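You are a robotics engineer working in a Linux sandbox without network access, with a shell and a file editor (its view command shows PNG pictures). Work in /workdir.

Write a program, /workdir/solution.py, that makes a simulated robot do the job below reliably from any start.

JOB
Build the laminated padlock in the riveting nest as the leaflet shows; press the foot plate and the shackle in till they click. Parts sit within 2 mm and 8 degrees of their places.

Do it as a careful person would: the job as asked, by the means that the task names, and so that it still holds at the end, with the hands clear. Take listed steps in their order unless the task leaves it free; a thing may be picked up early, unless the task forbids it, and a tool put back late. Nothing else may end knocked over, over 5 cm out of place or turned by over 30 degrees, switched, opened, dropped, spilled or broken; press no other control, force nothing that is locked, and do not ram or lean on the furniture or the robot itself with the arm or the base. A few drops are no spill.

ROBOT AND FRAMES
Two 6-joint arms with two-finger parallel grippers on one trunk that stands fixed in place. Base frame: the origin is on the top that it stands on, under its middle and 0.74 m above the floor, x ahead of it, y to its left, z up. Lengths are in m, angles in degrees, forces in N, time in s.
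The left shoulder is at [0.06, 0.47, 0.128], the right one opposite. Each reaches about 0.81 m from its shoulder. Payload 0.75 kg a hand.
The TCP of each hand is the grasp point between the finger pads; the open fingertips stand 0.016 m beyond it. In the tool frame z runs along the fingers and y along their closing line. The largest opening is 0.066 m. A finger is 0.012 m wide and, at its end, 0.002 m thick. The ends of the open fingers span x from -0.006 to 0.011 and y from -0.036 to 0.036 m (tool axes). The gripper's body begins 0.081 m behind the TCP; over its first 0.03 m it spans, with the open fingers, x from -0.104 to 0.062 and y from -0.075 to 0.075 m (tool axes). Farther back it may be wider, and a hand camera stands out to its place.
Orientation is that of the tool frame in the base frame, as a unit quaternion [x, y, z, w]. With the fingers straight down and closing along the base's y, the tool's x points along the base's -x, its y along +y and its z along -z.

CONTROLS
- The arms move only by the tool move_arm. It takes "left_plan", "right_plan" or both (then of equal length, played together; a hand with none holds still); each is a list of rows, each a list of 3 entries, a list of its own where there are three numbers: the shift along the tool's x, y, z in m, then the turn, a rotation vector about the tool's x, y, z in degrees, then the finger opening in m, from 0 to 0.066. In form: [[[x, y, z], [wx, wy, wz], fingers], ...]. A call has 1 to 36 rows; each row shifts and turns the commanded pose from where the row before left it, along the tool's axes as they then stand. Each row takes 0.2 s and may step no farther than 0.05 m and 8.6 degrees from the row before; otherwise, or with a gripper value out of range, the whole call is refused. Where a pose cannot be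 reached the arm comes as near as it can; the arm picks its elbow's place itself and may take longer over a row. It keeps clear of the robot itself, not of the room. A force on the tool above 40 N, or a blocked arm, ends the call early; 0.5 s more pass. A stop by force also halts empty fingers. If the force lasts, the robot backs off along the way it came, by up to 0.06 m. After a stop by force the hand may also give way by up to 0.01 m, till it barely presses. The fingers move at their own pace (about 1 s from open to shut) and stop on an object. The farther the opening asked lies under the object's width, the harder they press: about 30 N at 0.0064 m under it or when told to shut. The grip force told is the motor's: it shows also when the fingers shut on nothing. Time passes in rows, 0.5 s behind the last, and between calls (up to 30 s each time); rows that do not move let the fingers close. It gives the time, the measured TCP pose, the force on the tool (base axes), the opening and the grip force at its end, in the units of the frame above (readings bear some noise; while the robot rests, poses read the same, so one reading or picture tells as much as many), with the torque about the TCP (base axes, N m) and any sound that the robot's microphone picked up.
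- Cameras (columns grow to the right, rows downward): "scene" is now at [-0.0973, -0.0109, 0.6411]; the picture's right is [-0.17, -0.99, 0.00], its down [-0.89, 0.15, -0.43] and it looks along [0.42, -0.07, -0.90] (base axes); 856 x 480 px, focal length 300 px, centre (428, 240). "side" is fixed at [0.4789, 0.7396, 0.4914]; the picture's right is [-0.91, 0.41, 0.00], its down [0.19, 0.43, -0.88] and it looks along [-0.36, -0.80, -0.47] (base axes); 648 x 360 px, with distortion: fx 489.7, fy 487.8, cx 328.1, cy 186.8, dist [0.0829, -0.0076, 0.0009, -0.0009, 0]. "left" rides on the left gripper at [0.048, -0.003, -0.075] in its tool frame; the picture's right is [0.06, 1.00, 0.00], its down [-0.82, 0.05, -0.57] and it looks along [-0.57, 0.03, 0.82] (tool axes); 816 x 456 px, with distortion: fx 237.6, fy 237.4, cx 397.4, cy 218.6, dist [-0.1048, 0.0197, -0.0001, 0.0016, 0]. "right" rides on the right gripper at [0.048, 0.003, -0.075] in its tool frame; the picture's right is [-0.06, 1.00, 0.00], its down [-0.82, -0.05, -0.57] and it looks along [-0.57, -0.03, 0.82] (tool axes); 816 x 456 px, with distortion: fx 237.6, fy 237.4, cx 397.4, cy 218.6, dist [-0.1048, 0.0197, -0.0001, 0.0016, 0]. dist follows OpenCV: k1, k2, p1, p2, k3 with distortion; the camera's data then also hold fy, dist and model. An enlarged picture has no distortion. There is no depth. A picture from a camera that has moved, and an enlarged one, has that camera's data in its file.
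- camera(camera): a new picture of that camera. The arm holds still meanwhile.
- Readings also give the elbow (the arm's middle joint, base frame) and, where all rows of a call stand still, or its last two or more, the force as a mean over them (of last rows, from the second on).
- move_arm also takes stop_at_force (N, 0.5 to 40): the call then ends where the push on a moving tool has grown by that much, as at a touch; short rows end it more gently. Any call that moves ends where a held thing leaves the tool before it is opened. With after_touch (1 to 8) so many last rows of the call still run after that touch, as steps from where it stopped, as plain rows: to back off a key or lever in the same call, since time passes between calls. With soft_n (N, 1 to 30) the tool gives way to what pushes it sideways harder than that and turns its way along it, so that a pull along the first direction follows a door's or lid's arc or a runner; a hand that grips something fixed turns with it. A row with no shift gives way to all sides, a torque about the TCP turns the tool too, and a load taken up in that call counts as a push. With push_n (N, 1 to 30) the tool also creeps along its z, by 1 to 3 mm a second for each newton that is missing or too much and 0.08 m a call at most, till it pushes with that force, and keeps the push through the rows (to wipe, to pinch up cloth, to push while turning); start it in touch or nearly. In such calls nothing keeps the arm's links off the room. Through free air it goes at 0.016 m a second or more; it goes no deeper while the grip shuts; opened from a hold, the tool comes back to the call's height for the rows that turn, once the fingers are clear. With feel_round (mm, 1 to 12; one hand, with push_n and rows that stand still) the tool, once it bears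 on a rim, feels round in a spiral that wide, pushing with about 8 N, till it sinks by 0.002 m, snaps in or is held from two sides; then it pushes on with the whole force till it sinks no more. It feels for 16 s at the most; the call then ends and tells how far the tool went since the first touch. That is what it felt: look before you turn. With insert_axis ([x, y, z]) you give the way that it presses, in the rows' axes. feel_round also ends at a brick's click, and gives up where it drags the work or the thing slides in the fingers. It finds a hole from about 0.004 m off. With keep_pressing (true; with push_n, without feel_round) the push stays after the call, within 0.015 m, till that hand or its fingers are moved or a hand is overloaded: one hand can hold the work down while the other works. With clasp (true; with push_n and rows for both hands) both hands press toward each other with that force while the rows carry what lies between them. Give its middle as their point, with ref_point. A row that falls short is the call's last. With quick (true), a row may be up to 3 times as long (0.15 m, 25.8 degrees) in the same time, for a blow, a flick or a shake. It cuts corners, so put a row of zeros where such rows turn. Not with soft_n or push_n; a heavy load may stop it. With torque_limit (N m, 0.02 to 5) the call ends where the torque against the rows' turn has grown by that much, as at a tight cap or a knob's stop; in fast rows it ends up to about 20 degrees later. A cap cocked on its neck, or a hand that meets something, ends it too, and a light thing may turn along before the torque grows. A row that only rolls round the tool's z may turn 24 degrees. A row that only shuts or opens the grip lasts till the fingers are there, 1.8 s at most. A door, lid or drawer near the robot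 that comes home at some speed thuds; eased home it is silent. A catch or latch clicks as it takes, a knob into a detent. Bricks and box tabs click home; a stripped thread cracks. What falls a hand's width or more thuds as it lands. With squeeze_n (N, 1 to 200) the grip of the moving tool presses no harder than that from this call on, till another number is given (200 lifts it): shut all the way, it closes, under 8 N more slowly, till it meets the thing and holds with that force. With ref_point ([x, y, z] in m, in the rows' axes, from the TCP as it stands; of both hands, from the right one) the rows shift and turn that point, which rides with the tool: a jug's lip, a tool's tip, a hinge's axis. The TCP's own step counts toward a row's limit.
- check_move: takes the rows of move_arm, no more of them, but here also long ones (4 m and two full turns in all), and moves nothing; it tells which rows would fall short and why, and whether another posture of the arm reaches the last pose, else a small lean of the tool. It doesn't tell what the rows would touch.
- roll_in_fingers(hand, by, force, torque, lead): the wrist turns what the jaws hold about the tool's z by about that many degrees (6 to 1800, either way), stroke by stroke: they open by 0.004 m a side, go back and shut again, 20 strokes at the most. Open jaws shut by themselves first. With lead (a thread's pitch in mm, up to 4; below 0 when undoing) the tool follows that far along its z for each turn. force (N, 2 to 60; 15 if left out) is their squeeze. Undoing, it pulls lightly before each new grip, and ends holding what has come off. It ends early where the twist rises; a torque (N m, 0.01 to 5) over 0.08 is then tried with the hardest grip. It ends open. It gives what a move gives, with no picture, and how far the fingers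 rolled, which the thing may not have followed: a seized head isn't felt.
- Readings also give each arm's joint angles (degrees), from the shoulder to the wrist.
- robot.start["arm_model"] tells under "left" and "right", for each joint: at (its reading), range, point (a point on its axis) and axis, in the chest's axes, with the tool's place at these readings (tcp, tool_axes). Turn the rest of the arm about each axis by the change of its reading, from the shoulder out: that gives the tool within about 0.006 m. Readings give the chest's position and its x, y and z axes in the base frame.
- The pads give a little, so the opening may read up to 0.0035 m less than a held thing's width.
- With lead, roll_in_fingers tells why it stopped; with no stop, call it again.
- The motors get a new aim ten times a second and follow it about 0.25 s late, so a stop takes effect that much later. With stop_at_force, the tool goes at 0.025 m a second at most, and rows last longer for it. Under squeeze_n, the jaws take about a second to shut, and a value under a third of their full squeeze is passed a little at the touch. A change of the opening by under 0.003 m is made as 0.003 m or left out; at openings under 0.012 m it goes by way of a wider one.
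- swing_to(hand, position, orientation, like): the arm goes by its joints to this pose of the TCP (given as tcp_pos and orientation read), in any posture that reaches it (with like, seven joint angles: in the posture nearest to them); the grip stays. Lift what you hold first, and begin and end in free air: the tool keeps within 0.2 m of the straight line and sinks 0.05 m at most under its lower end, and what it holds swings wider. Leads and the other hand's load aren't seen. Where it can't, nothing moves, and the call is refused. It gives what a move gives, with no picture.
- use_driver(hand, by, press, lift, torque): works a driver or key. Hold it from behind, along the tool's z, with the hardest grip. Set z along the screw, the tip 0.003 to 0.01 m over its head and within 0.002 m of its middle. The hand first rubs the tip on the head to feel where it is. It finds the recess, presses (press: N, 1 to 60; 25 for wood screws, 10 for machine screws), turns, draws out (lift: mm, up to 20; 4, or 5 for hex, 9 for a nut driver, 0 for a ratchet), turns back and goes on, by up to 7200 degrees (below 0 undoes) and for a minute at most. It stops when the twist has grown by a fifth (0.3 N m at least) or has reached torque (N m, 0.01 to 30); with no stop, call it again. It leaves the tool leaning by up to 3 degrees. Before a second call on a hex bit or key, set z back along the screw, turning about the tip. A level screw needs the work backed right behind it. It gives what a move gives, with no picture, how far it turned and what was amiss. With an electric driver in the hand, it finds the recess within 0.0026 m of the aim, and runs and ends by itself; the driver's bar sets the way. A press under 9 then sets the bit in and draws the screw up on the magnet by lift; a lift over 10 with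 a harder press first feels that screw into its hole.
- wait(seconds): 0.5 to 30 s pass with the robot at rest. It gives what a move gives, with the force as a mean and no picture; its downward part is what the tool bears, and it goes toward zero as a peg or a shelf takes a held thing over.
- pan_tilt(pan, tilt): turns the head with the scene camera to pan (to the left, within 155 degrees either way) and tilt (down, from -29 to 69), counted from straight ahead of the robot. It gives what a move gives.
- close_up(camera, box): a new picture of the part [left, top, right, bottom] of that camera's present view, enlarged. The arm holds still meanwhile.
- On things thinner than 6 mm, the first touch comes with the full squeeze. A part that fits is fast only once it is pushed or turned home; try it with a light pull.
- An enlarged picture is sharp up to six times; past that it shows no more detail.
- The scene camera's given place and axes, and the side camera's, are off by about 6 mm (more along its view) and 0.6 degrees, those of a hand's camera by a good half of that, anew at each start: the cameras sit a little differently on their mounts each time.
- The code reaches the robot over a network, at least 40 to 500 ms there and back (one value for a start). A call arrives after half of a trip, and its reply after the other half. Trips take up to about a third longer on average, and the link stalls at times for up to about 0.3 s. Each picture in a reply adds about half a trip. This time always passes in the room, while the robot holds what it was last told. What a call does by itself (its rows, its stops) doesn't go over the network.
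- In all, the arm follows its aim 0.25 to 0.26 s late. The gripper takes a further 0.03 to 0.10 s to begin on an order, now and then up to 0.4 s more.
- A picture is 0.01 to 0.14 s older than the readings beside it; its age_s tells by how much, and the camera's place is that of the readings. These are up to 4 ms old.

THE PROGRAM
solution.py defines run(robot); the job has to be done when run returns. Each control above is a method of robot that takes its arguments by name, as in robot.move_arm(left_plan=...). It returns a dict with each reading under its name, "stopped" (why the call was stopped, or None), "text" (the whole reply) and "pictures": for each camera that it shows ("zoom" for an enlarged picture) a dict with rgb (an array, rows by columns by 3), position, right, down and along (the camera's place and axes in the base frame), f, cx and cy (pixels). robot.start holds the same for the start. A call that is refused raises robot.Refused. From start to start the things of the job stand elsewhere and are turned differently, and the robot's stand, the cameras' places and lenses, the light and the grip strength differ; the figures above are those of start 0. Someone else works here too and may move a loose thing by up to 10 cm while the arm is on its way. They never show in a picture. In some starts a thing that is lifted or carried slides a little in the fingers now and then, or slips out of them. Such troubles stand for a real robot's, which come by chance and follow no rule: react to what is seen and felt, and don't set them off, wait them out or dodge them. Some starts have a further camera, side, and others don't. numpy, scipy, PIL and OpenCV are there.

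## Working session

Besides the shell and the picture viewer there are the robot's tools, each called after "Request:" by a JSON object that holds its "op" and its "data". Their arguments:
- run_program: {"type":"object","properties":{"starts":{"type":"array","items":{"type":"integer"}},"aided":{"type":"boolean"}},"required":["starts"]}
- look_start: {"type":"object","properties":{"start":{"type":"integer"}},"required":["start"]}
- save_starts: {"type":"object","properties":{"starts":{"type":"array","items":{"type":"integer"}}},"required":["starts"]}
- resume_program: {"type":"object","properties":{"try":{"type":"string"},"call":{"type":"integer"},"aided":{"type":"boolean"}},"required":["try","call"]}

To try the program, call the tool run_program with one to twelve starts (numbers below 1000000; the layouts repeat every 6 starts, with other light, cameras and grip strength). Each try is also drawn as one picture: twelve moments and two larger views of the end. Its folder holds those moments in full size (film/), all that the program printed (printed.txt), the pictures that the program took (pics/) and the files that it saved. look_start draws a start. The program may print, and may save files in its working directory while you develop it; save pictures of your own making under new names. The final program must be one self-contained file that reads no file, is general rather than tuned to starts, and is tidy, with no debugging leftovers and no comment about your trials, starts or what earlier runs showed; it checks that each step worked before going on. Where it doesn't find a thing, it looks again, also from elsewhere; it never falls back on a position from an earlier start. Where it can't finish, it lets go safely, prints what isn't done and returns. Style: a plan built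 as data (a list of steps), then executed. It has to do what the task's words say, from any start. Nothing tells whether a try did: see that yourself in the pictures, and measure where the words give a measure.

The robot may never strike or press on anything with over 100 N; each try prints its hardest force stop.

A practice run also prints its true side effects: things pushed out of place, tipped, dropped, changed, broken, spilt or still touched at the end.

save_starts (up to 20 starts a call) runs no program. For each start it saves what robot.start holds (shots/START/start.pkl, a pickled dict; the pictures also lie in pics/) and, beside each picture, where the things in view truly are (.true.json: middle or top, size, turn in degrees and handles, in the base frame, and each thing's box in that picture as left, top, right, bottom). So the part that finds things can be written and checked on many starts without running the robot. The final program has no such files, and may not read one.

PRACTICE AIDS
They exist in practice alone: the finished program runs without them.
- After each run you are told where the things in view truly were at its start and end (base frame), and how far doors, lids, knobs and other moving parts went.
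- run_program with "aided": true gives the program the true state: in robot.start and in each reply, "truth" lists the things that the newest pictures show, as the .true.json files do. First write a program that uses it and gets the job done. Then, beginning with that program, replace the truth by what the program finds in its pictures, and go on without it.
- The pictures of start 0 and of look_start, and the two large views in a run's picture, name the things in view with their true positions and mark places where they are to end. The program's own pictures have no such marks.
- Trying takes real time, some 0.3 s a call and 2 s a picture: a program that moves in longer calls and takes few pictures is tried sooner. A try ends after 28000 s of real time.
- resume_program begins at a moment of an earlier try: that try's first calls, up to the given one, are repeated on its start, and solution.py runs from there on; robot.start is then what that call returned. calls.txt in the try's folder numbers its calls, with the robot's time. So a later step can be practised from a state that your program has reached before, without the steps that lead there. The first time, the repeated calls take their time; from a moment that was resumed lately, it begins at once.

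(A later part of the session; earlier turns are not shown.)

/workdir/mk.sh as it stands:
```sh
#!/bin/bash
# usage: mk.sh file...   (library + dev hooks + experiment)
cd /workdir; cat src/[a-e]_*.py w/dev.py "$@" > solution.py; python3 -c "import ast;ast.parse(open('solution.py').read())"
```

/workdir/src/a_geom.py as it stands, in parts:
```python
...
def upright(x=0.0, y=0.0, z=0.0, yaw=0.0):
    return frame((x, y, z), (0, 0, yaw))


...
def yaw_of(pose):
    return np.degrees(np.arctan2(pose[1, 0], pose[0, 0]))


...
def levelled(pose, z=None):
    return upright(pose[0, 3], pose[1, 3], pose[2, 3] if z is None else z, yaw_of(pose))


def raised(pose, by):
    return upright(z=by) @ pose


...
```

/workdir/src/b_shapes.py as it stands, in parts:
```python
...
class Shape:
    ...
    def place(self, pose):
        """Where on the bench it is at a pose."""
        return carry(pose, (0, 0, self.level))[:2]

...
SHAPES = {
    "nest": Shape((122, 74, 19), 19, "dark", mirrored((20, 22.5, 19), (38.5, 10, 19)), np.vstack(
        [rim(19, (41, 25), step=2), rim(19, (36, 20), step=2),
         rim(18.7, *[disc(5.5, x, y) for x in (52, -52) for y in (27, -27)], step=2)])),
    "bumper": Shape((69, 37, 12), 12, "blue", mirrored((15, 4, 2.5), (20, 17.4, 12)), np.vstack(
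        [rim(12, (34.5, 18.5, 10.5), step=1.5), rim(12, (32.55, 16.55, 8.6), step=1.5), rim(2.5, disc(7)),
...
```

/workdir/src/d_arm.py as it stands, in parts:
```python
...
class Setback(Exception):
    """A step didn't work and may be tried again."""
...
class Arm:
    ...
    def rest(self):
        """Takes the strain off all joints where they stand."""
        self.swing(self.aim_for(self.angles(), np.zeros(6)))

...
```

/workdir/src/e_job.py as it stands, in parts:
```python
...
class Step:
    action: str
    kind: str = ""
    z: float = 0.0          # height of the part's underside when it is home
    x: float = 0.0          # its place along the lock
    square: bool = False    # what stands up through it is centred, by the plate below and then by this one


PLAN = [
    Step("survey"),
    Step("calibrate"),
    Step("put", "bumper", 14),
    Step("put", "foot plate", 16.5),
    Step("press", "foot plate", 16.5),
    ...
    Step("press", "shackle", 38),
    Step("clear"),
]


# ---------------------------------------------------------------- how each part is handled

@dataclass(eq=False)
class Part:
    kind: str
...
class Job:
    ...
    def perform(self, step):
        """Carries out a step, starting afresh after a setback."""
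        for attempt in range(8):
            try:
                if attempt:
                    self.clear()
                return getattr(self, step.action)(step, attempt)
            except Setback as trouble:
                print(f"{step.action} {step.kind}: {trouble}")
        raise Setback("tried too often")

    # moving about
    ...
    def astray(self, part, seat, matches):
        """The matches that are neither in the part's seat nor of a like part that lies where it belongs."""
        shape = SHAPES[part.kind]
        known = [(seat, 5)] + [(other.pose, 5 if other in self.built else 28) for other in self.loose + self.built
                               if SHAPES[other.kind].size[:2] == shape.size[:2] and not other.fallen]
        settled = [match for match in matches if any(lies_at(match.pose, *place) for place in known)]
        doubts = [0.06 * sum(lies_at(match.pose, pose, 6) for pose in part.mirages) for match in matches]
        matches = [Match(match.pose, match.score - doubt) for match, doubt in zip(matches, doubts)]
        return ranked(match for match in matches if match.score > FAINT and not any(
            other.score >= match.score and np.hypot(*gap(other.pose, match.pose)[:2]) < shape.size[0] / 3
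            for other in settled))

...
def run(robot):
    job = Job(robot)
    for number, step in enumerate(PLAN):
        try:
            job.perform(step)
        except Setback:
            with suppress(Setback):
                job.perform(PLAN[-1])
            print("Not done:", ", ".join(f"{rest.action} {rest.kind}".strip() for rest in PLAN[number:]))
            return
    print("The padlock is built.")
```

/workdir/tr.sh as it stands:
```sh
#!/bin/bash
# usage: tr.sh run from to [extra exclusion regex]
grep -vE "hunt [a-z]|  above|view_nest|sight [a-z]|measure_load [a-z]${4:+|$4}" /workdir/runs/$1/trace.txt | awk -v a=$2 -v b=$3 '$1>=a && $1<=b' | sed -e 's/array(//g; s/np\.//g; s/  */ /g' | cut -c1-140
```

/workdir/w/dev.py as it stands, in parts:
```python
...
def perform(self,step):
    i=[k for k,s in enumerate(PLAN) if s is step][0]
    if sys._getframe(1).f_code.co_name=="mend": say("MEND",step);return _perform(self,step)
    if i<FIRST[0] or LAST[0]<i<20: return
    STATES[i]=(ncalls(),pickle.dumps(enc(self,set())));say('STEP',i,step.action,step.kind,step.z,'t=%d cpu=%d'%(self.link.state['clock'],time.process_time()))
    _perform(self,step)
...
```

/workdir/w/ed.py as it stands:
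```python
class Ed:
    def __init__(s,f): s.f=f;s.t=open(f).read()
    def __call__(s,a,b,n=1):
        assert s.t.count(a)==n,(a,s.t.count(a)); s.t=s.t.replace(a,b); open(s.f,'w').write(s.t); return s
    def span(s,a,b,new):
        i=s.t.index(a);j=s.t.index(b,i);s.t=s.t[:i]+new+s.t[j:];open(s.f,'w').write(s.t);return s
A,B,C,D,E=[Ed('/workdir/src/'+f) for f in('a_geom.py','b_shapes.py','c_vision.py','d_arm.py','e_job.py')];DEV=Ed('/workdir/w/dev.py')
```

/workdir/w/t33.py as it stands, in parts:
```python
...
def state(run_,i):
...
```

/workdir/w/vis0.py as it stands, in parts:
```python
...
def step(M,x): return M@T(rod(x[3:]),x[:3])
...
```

Request:
{"op": "resume_program", "data": {"try": "052_start66", "call": 532}}

```text
start 66: the program ran to its end; ended at 5742 s after 2155 calls; force stops 0; side effects: none; picture: runs/054_start66/film.png
truly, at the start (base frame, m): padlock bumper middle [0.198, 0.227, 0.006], turned 78.0 degrees; bore plate middle [0.025, -0.305, 0.02], turned 175.0 degrees; bore plate middle [0.034, -0.244, 0.02], turned 170.0 degrees; bore plate middle [0.043, -0.182, 0.02], turned 173.0 degrees; bore plate middle [0.052, -0.121, 0.02], turned 169.0 degrees; latch plate middle [0.26, -0.254, 0.02], turned -167.0 degrees; latch plate middle [0.25, -0.193, 0.02], turned -172.0 degrees; latch plate middle [0.24, -0.132, 0.02], turned -169.0 degrees; shackle plate middle [0.229, -0.071, 0.02], turned -173.0 degrees; shackle plate middle [0.219, -0.01, 0.02], turned -167.0 degrees; padlock core middle [0.198, 0.064, 0.011], turned 108.0 degrees; padlock cam middle [0.106, 0.221, 0.006], turned 103.0 degrees; locking dog middle [0.159, 0.305, 0.006], turned 73.0 degrees; locking dog middle [0.028, 0.297, 0.006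], turned 61.0 degrees; riveted foot plate middle [0.304, 0.237, 0.022], turned 111.0 degrees; padlock shackle middle [0.025, 0.144, 0.043], turned 77.0 degrees
truly, at the end (base frame, m): padlock bumper middle [0.098, 0.005, 0.023], turned 69.0 degrees; bore plate middle [0.1, 0.005, 0.037], turned -111.0 degrees; bore plate middle [0.099, 0.005, 0.025], turned 69.0 degrees; bore plate middle [0.099, 0.005, 0.029], turned 69.0 degrees; bore plate middle [0.1, 0.005, 0.033], turned 69.0 degrees; latch plate middle [0.101, 0.005, 0.041], turned -111.0 degrees; latch plate middle [0.164, -0.296, 0.002], turned 59.0 degrees; latch plate middle [0.24, -0.132, 0.02], turned -169.0 degrees; shackle plate middle [0.229, -0.071, 0.02], turned -173.0 degrees; shackle plate middle [0.22, -0.009, 0.02], turned -168.0 degrees; padlock core middle [0.1, 0.004, 0.034], turned 69.0 degrees; padlock cam middle [0.183, 0.205, 0.006], turned 143.0 degrees; locking dog middle [0.182, -0.007, 0.004], turned -119.0 degrees; locking dog middle [0.143, -0.198, 0.006], turned 73.0 degrees; riveted foot plate middle [0.1, 0.005, 0.04], turned 69.0 degrees; padlock shackle middle [0.025, 0.144, 0.043], turned 77.0 degrees
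restored clock 531.6 567.2
put latch plate: it doesn't go down
STOPPED 614 stopped (right hand): the held thing left the tool; the commanded pose is now the measured one
put latch plate: it slipped out of the fingers
put latch plate: it doesn't go down
put dog: it doesn't go in
STOPPED 881 stopped (left hand): the held thing left the tool; the commanded pose is now the measured one
put dog: the hand was stopped on its way
put dog: it can't be made out from close by
put dog: it can't be made out from close by
put dog: it slipped out of the fingers
put dog: it can't be made out from close by
put dog: it doesn't go in
put dog: it doesn't go in
put dog: it doesn't go in
put latch plate: tried too often
put cam: it doesn't go in
put cam: it doesn't go in
put cam: it doesn't go in
put cam: it doesn't go in
put cam: it doesn't go in
put cam: it doesn't go in
put cam: it doesn't go in
put cam: it doesn't go in
put latch plate: tried too often
)
    ~~~~~~~~^^^^^^^^^^^
  File "solution.py", line 1104, in perform
    return getattr(self, step.action)(step, attempt)
           ~~~~~~~~~~~~~~~~~~~~~~~~~~^^^^^^^^^^^^^^^
  File "solution.py", line 1604, in put
    self.mend(step)
    ~~~~~~~~~^^^^^^
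  File "solution.py", line 1590, in mend
    part = min((part for part in self.built if part.kind == earlier.kind),
               key=lambda part: np.hypot(*gap(part.pose, self.seat(earlier))[:2]))
ValueError: min() iterable argument is empty
```

```bash
cd /workdir && ./tr.sh 054_start66 0 999 "confirm|survey|HEARD|shake|find_seat|land|sight|measure" | head -40
```

```text
532 STEP 14 put latch plate 40.5 t=567 cpu=0
536 inspect latch plate 0.77 [-0.5 -0.4 -2.9 0.3 -0.1 0.4]
543 hunt ('latch plate', [168.3, -24.1, 1.2]), 'tilt 0')
543 TAKE right latch plate [168.3 -24.1 1.2] r459 roll-68 lean11 side0 rel10 w 64 False doubt 24 body 25 room 3
561 put_aside ([ 140. , -280. , 0.3]), 'tilt 0')
565 TAKE right latch plate [ 140.1 -280. 0.6] r206 roll-89 lean0 side0 rel0 w 32 True doubt 0 body 76 room 41
611 SETBACK it doesn't go down
615 SETBACK it slipped out of the fingers
615 holding NO 0.0
628 hunt ('latch plate', [ 145.5, -300.8, 0.4]), 'tilt 0')
628 TAKE right latch plate [ 145.5 -300.8 0.4] r189 roll-1 lean0 side0 rel0 w 32 True doubt 0 body 75 room 38
681 SETBACK it doesn't go down
689 put_aside ([ 160. , -300. , 0.3]), 'tilt 0')
698 inspect cam 0.79 [ 0.1 -0.4 0.8 0.8 0. -0. ]
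701 inspect dog 0.38 [-0.1 -0.1 0.4 0.2 -0. 0.3]
701 MEND Step(action='put', kind='dog', z=36.5, x=10.4, square=False)
704 inspect dog 0.34 [ 0. -0. 0.2 0.1 0.1 -0.1]
712 hunt ('dog', [102.4, -8.3, 40.5]), 'tilt 3')
712 TAKE left dog [102.4 -8.3 40.5] r478 roll-3 lean2 side1 rel0 w 14 True doubt 0 body 79 room 5
785 SETBACK it doesn't go in
793 put_aside ([200. , 220. , 0.3]), 'tilt 0')
817 hunt ('dog', [199.7, 219.3, -0.4]), 'tilt 0')
817 TAKE left dog [199.7 219.3 -0.4] r285 roll-2 lean0 side0 rel0 w 14 True doubt 0 body 81 room 81
844 inspect dog 0.55 [ 0.8 -0.2 2.4 0.2 1. -0. ]
847 inspect dog 0.40 [-0.1 0.4 -1.6 -0.6 -0.1 -0.1]
847 MEND Step(action='put', kind='dog', z=36.5, x=-10.4, square=False)
850 inspect dog 0.42 [-0.1 0.4 -1.5 -0.6 -0.1 -0.1]
871 hunt ('dog', [101.5, 29.5, 43. ]), 'tilt 85')
871 TAKE left dog [101.5 29.5 43. ] r451 roll-10 lean-19 side8 rel66 w 8 False doubt 10 body 63 room -1
881 SETBACK the hand was stopped on its way
890 inspect dog 0.58 [ 0.1 0.5 -2.8 -0.6 0.1 -0.2]
920 hunt ('dog', [100.6, 29.8, 50.5]), 'tilt 88')
920 TAKE left dog [100.6 29.8 50.5] r447 roll-8 lean-22 side10 rel66 w 14 False doubt 6 body 65 room 3
924 SETBACK there is no room for the hand
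953 hunt ('dog', [100.5, 18. , 49.3]), 'tilt 87')
953 TAKE left dog [100.5 18. 49.3] r448 roll-20 lean29 side-12 rel55 w 14 False doubt 10 body 30 room 3
958 SETBACK it can't be made out from close by
967 inspect dog 0.59 [ 0.1 0.5 -2.9 -0.6 -0. -0.2]
```

```bash
cd /workdir; ls -ld --time-style=+%H:%M runs/05[1-4]_start{52,60,66,71} 2>/dev/null | cut -d' ' -f5-; for r in runs/051* runs/050* runs/052*; do grep STEP $r/trace.txt | tail -1 | cut -d' ' -f6-; done | tr '\n' ';'; echo; ./tr.sh 054_start66 968 2700 "confirm|survey|HEARD|shake|find_seat|land|sight|measure" | grep -v SETB | head -24
```

```text
4096 00:34 runs/051_start52
4096 00:56 runs/052_start60
4096 01:04 runs/052_start66
4096 00:56 runs/052_start71
4096 02:03 runs/053_start66
4096 05:42 runs/054_start66
plate 16.5 t=1595 cpu=3207;plate 20.5 t=801 cpu=1336;0.0 t=737 cpu=113;0.0 t=783 cpu=167;0.0 t=1359 cpu=479;0.0 t=1257 cpu=354;0.0 t=960 cpu=175;0.0 t=966 cpu=235;0.0 t=920 cpu=325;0.0 t=840 cpu=167;0.0 t=940 cpu=108;0.0 t=1360 cpu=601;0.0 t=992 cpu=393;0.0 t=728 cpu=138;
1062 hunt ('dog', [99.1, 12.2, 45.1]), 'tilt 3')
1062 TAKE right dog [99.1 12.2 45.1] r484 roll4 lean-1 side-9 rel11 w 14 False doubt 4 body 78 room 5
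1075 inspect dog 0.38 [ 0.3 -0.2 0.4 0.2 0.4 -0. ]
1179 hunt ('dog', [99.8, 29.8, 48.2]), 'tilt 83')
1179 TAKE right dog [99.8 29.8 48.2] r498 roll6 lean50 side-6 rel34 w 14 False doubt 8 body 38 room 3
1196 holding NO 0.0
1206 inspect dog 0.38 [ 0. 0.3 -3. -0.4 -0.1 -0. ]
1218 hunt ('dog', [104.2, 10.4, 47.3]), 'tilt 89')
1218 TAKE left dog [104.2 10.4 47.3] r462 roll-98 lean45 side-1 rel44 w 8 False doubt 4 body 31 room 0
1234 hunt ('dog', [104.3, 34.2, 62.7]), 'tilt 81')
1234 TAKE left dog [104.3 34.2 62.7] r443 roll8 lean-25 side13 rel54 w 8 False doubt 0 body 56 room 7
1247 inspect dog 0.57 [-0.2 -0. 0.4 0.1 -0.4 -0. ]
1258 hunt ('dog', [104.7, 19.1, 45.5]), 'tilt 80')
1258 TAKE right dog [104.7 19.1 45.5] r498 roll34 lean-14 side-1 rel66 w 14 False doubt 8 body 33 room 3
1289 put_aside ([ 140. , -120. , 1.4]), 'tilt 14')
1296 hunt ('dog', [ 140.3, -112. , -1.2]), 'tilt 3')
1296 TAKE right dog [ 140.3 -112. -1.2] r366 roll22 lean0 side-3 rel0 w 14 True doubt 0 body 40 room 25
1373 put_aside ([ 140. , -200. , 0.3]), 'tilt 0')
1397 hunt ('dog', [ 138.7, -200.4, -1. ]), 'tilt 2')
1397 TAKE right dog [ 138.7 -200.4 -1. ] r280 roll0 lean-1 side-2 rel0 w 14 True doubt 0 body 72 room 33
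1506 put_aside ([ 140. , -180. , 0.3]), 'tilt 0')
1530 hunt ('dog', [ 139.4, -180.8, -1.4]), 'tilt 2')
1530 TAKE right dog [ 139.4 -180.8 -1.4] r299 roll0 lean-1 side-1 rel0 w 14 True doubt 0 body 60 room 32
1627 put_aside ([ 140. , -200. , 0.3]), 'tilt 0')
```

```bash
cd /workdir/w && python3 - <<'EOF'
from ed import *
E.span('''        known = [(seat, 5)] + [(other.pose''','''        settled = [match''','''        known = [(seat, 5)] + [(raised(other.pose, 0 if shape.large else 4), 5 if other in self.built else 28)
                               for other in self.loose + self.built
                               if SHAPES[other.kind].size[:2] == shape.size[:2] and not other.fallen]
''')
E('''                print(f"{step.action} {step.kind}: {trouble}")
        raise Setback("tried too often")
''','''                print(f"{step}: {trouble}")
            if self.link.state["clock"] > PATIENCE and step.action != "clear":
                break
        raise GivenUp(step)
''')
E('''and then by this one

''','''and then by this one

    def __str__(self):
        return f"{self.action} {self.kind}".strip()

''')
E('''    Step("clear"),
]
''','''    Step("clear"),
]
PATIENCE = 3600.0           # after so many seconds no step is tried again


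class GivenUp(Exception):
    """A step can't be got done."""
''')
E('''        except Setback:
            with suppress(Setback):
                job.perform(PLAN[-1])
            print("Not done:", ", ".join(f"{rest.action} {rest.kind}".strip() for rest in PLAN[number:]))
''','''        except GivenUp as failed:
            with suppress(GivenUp):
                job.perform(PLAN[-1])
            print(f"Gave up at: {failed}. Not done:", ", ".join(map(str, PLAN[number:-1])))
''')
t=open('dev.py').read()
t+='''
_peer=Job.peer
def peer(self,*a):
    if time.process_time()>2200: raise RuntimeError('dev cpu cap')
    return _peer(self,*a)
Job.peer=peer
'''
open('dev.py','w').write(t)
EOF
cd ..; awk 'length>120{print FILENAME":"FNR": "$0}' src/*.py; sed -n 1,95p src/a_geom.py; python3 -m pyflakes --version 2>&1 | head -1
```

```text
src/e_job.py:405:             for k, (x, y, z, yaw) in enumerate([(30, 20, 135, 0), (40, 25, 115, 55), (40, -5, 115, -55), (15, 5, 70, 0)]):
src/e_job.py:406:                 goal = upright(nest[0, 3] + x + 8 * attempt, nest[1, 3] + y * arm.side, z, yaw_of(nest) + yaw * arm.side)
src/e_job.py:744:         """The part's pose if it shows so plainly in its place. A small one is seen from the side, where a tilt shows."""
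"""Builds the laminated padlock in the riveting nest.

Lengths are in mm and angles in degrees. A pose is a 4 x 4 matrix. A part's frame lies in
the middle of its underside, with z up and x along the lock. A hand's frame lies between
its fingertips, with z up the fingers, x toward its camera and y along the closing line.
"""
from collections import Counter
from contextlib import suppress
from dataclasses import dataclass, replace
from functools import cached_property
from itertools import product

import cv2
import numpy as np
from scipy.spatial import ConvexHull
from scipy.spatial.transform import Rotation


# ---------------------------------------------------------------- geometry

def frame(place=(0, 0, 0), turn=(0, 0, 0)):
    """The pose with this place and this rotation vector."""
    pose = np.eye(4)
    pose[:3, :3] = cv2.Rodrigues(np.radians(np.array(turn, float)))[0]
    pose[:3, 3] = place
    return pose


def upright(x=0.0, y=0.0, z=0.0, yaw=0.0):
    return frame((x, y, z), (0, 0, yaw))


def from_axes(axes, place):
    pose = frame(place)
    pose[:3, :3] = Rotation.from_matrix(axes).as_matrix()
    return pose


def inverse(pose):
    return np.linalg.inv(pose)


def carry(pose, points):
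    return np.asarray(points, float) @ pose[:3, :3].T + pose[:3, 3]


def twist(pose):
    """Place and rotation vector of a pose, as six numbers."""
    return np.r_[pose[:3, 3], Rotation.from_matrix(pose[:3, :3]).as_rotvec(degrees=True)]


def gap(pose, goal):
    """Shift and turn from one pose to another, in the axes that both are given in."""
    return np.r_[goal[:3, 3] - pose[:3, 3], twist(goal @ inverse(pose))[3:]]


def yaw_of(pose):
    return np.degrees(np.arctan2(pose[1, 0], pose[0, 0]))


def tilt_of(pose):
    return np.degrees(np.arccos(np.clip(pose[2, 2], -1, 1)))


def levelled(pose, z=None):
    return upright(pose[0, 3], pose[1, 3], pose[2, 3] if z is None else z, yaw_of(pose))


def raised(pose, by):
    return upright(z=by) @ pose


def lowest(pose, points):
    return carry(pose, points)[:, 2].min()


def at_height(pose, eye, z):
    """The pose moved along the line of sight to another height."""
    return frame((pose[:3, 3] - eye) * (z - pose[2, 3]) / (pose[2, 3] - eye[2])) @ pose


def facing(pose, yaw):
    """The pose or its half turn, whichever is nearer to a yaw. Every part is the same both ways."""
    return pose @ upright(yaw=180) if abs(wrap(yaw_of(pose) - yaw)) > 90 else pose


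def wrap(angle, period=360):
    return (angle + period / 2) % period - period / 2


def unit(vectors):
    return vectors / (np.linalg.norm(vectors, axis=-1, keepdims=True) + 1e-12)


def corners(low, high):
python3.13: No module named pyflakes
```

```bash
cd /workdir/w && python3 - <<'EOF'
from ed import *
E('''            for k, (x, y, z, yaw) in enumerate([(30, 20, 135, 0), (40, 25, 115, 55), (40, -5, 115, -55), (15, 5, 70, 0)]):
                goal = upright(nest[0, 3] + x + 8 * attempt, nest[1, 3] + y * arm.side, z, yaw_of(nest) + yaw * arm.side)
''','''            for k, (x, y, z, yaw) in enumerate(sides):
                goal = upright(x + 8 * attempt, y * arm.side) @ levelled(nest, z) @ upright(yaw=yaw * arm.side)
''')
E('''        shape = SHAPES["nest"]
        for arm in sorted''','''        shape, sides = SHAPES["nest"], [(30, 20, 135, 0), (40, 25, 115, 55), (40, -5, 115, -55), (15, 5, 70, 0)]
        for arm in sorted''')
E('''"""The part's pose if it shows so plainly in its place. A small one is seen from the side, where a tilt shows."""''',
'''"""The part's pose if it shows so plainly in its place. A small one is seen from the side, to show a tilt."""''')
EOF
cd ..; cat src/[a-e]_*.py > w/clean.py; python3 - <<'EOF'
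import ast,re,collections
t=open('/workdir/w/clean.py').read();T=ast.parse(t)
c=collections.Counter(re.findall(r'[A-Za-z_]\w*',re.sub(r'""".*?"""|#[^\n]*','',t,flags=re.S)))
names=set()
for n in ast.walk(T):
    if isinstance(n,(ast.FunctionDef,ast.ClassDef)): names.add(n.name)
    if isinstance(n,ast.Name) and isinstance(n.ctx,ast.Store): names.add(n.id)
    if isinstance(n,ast.Attribute) and isinstance(n.ctx,ast.Store): names.add(n.attr)
    if isinstance(n,ast.alias): names.add(n.asname or n.name)
print('unused',[n for n in names if c[n]<2])
for f in ast.walk(T):
    if isinstance(f,ast.FunctionDef):
        st={n.id for n in ast.walk(f) if isinstance(n,ast.Name) and isinstance(n.ctx,ast.Store)}|{a.arg for a in f.args.args};ld={n.id for n in ast.walk(f) if isinstance(n,ast.Name) and isinstance(n.ctx,ast.Load)}
        u=st-ld-{'_','self'}
        if u: print(f.name,u)
EOF
awk 'length>120' w/clean.py; ./mk.sh; rm -rf old/src_055; cp -r src old/src_055
```

```text
unused ['__str__']
clear {'attempt', 'step'}
survey {'attempt'}
calibrate {'step'}
```

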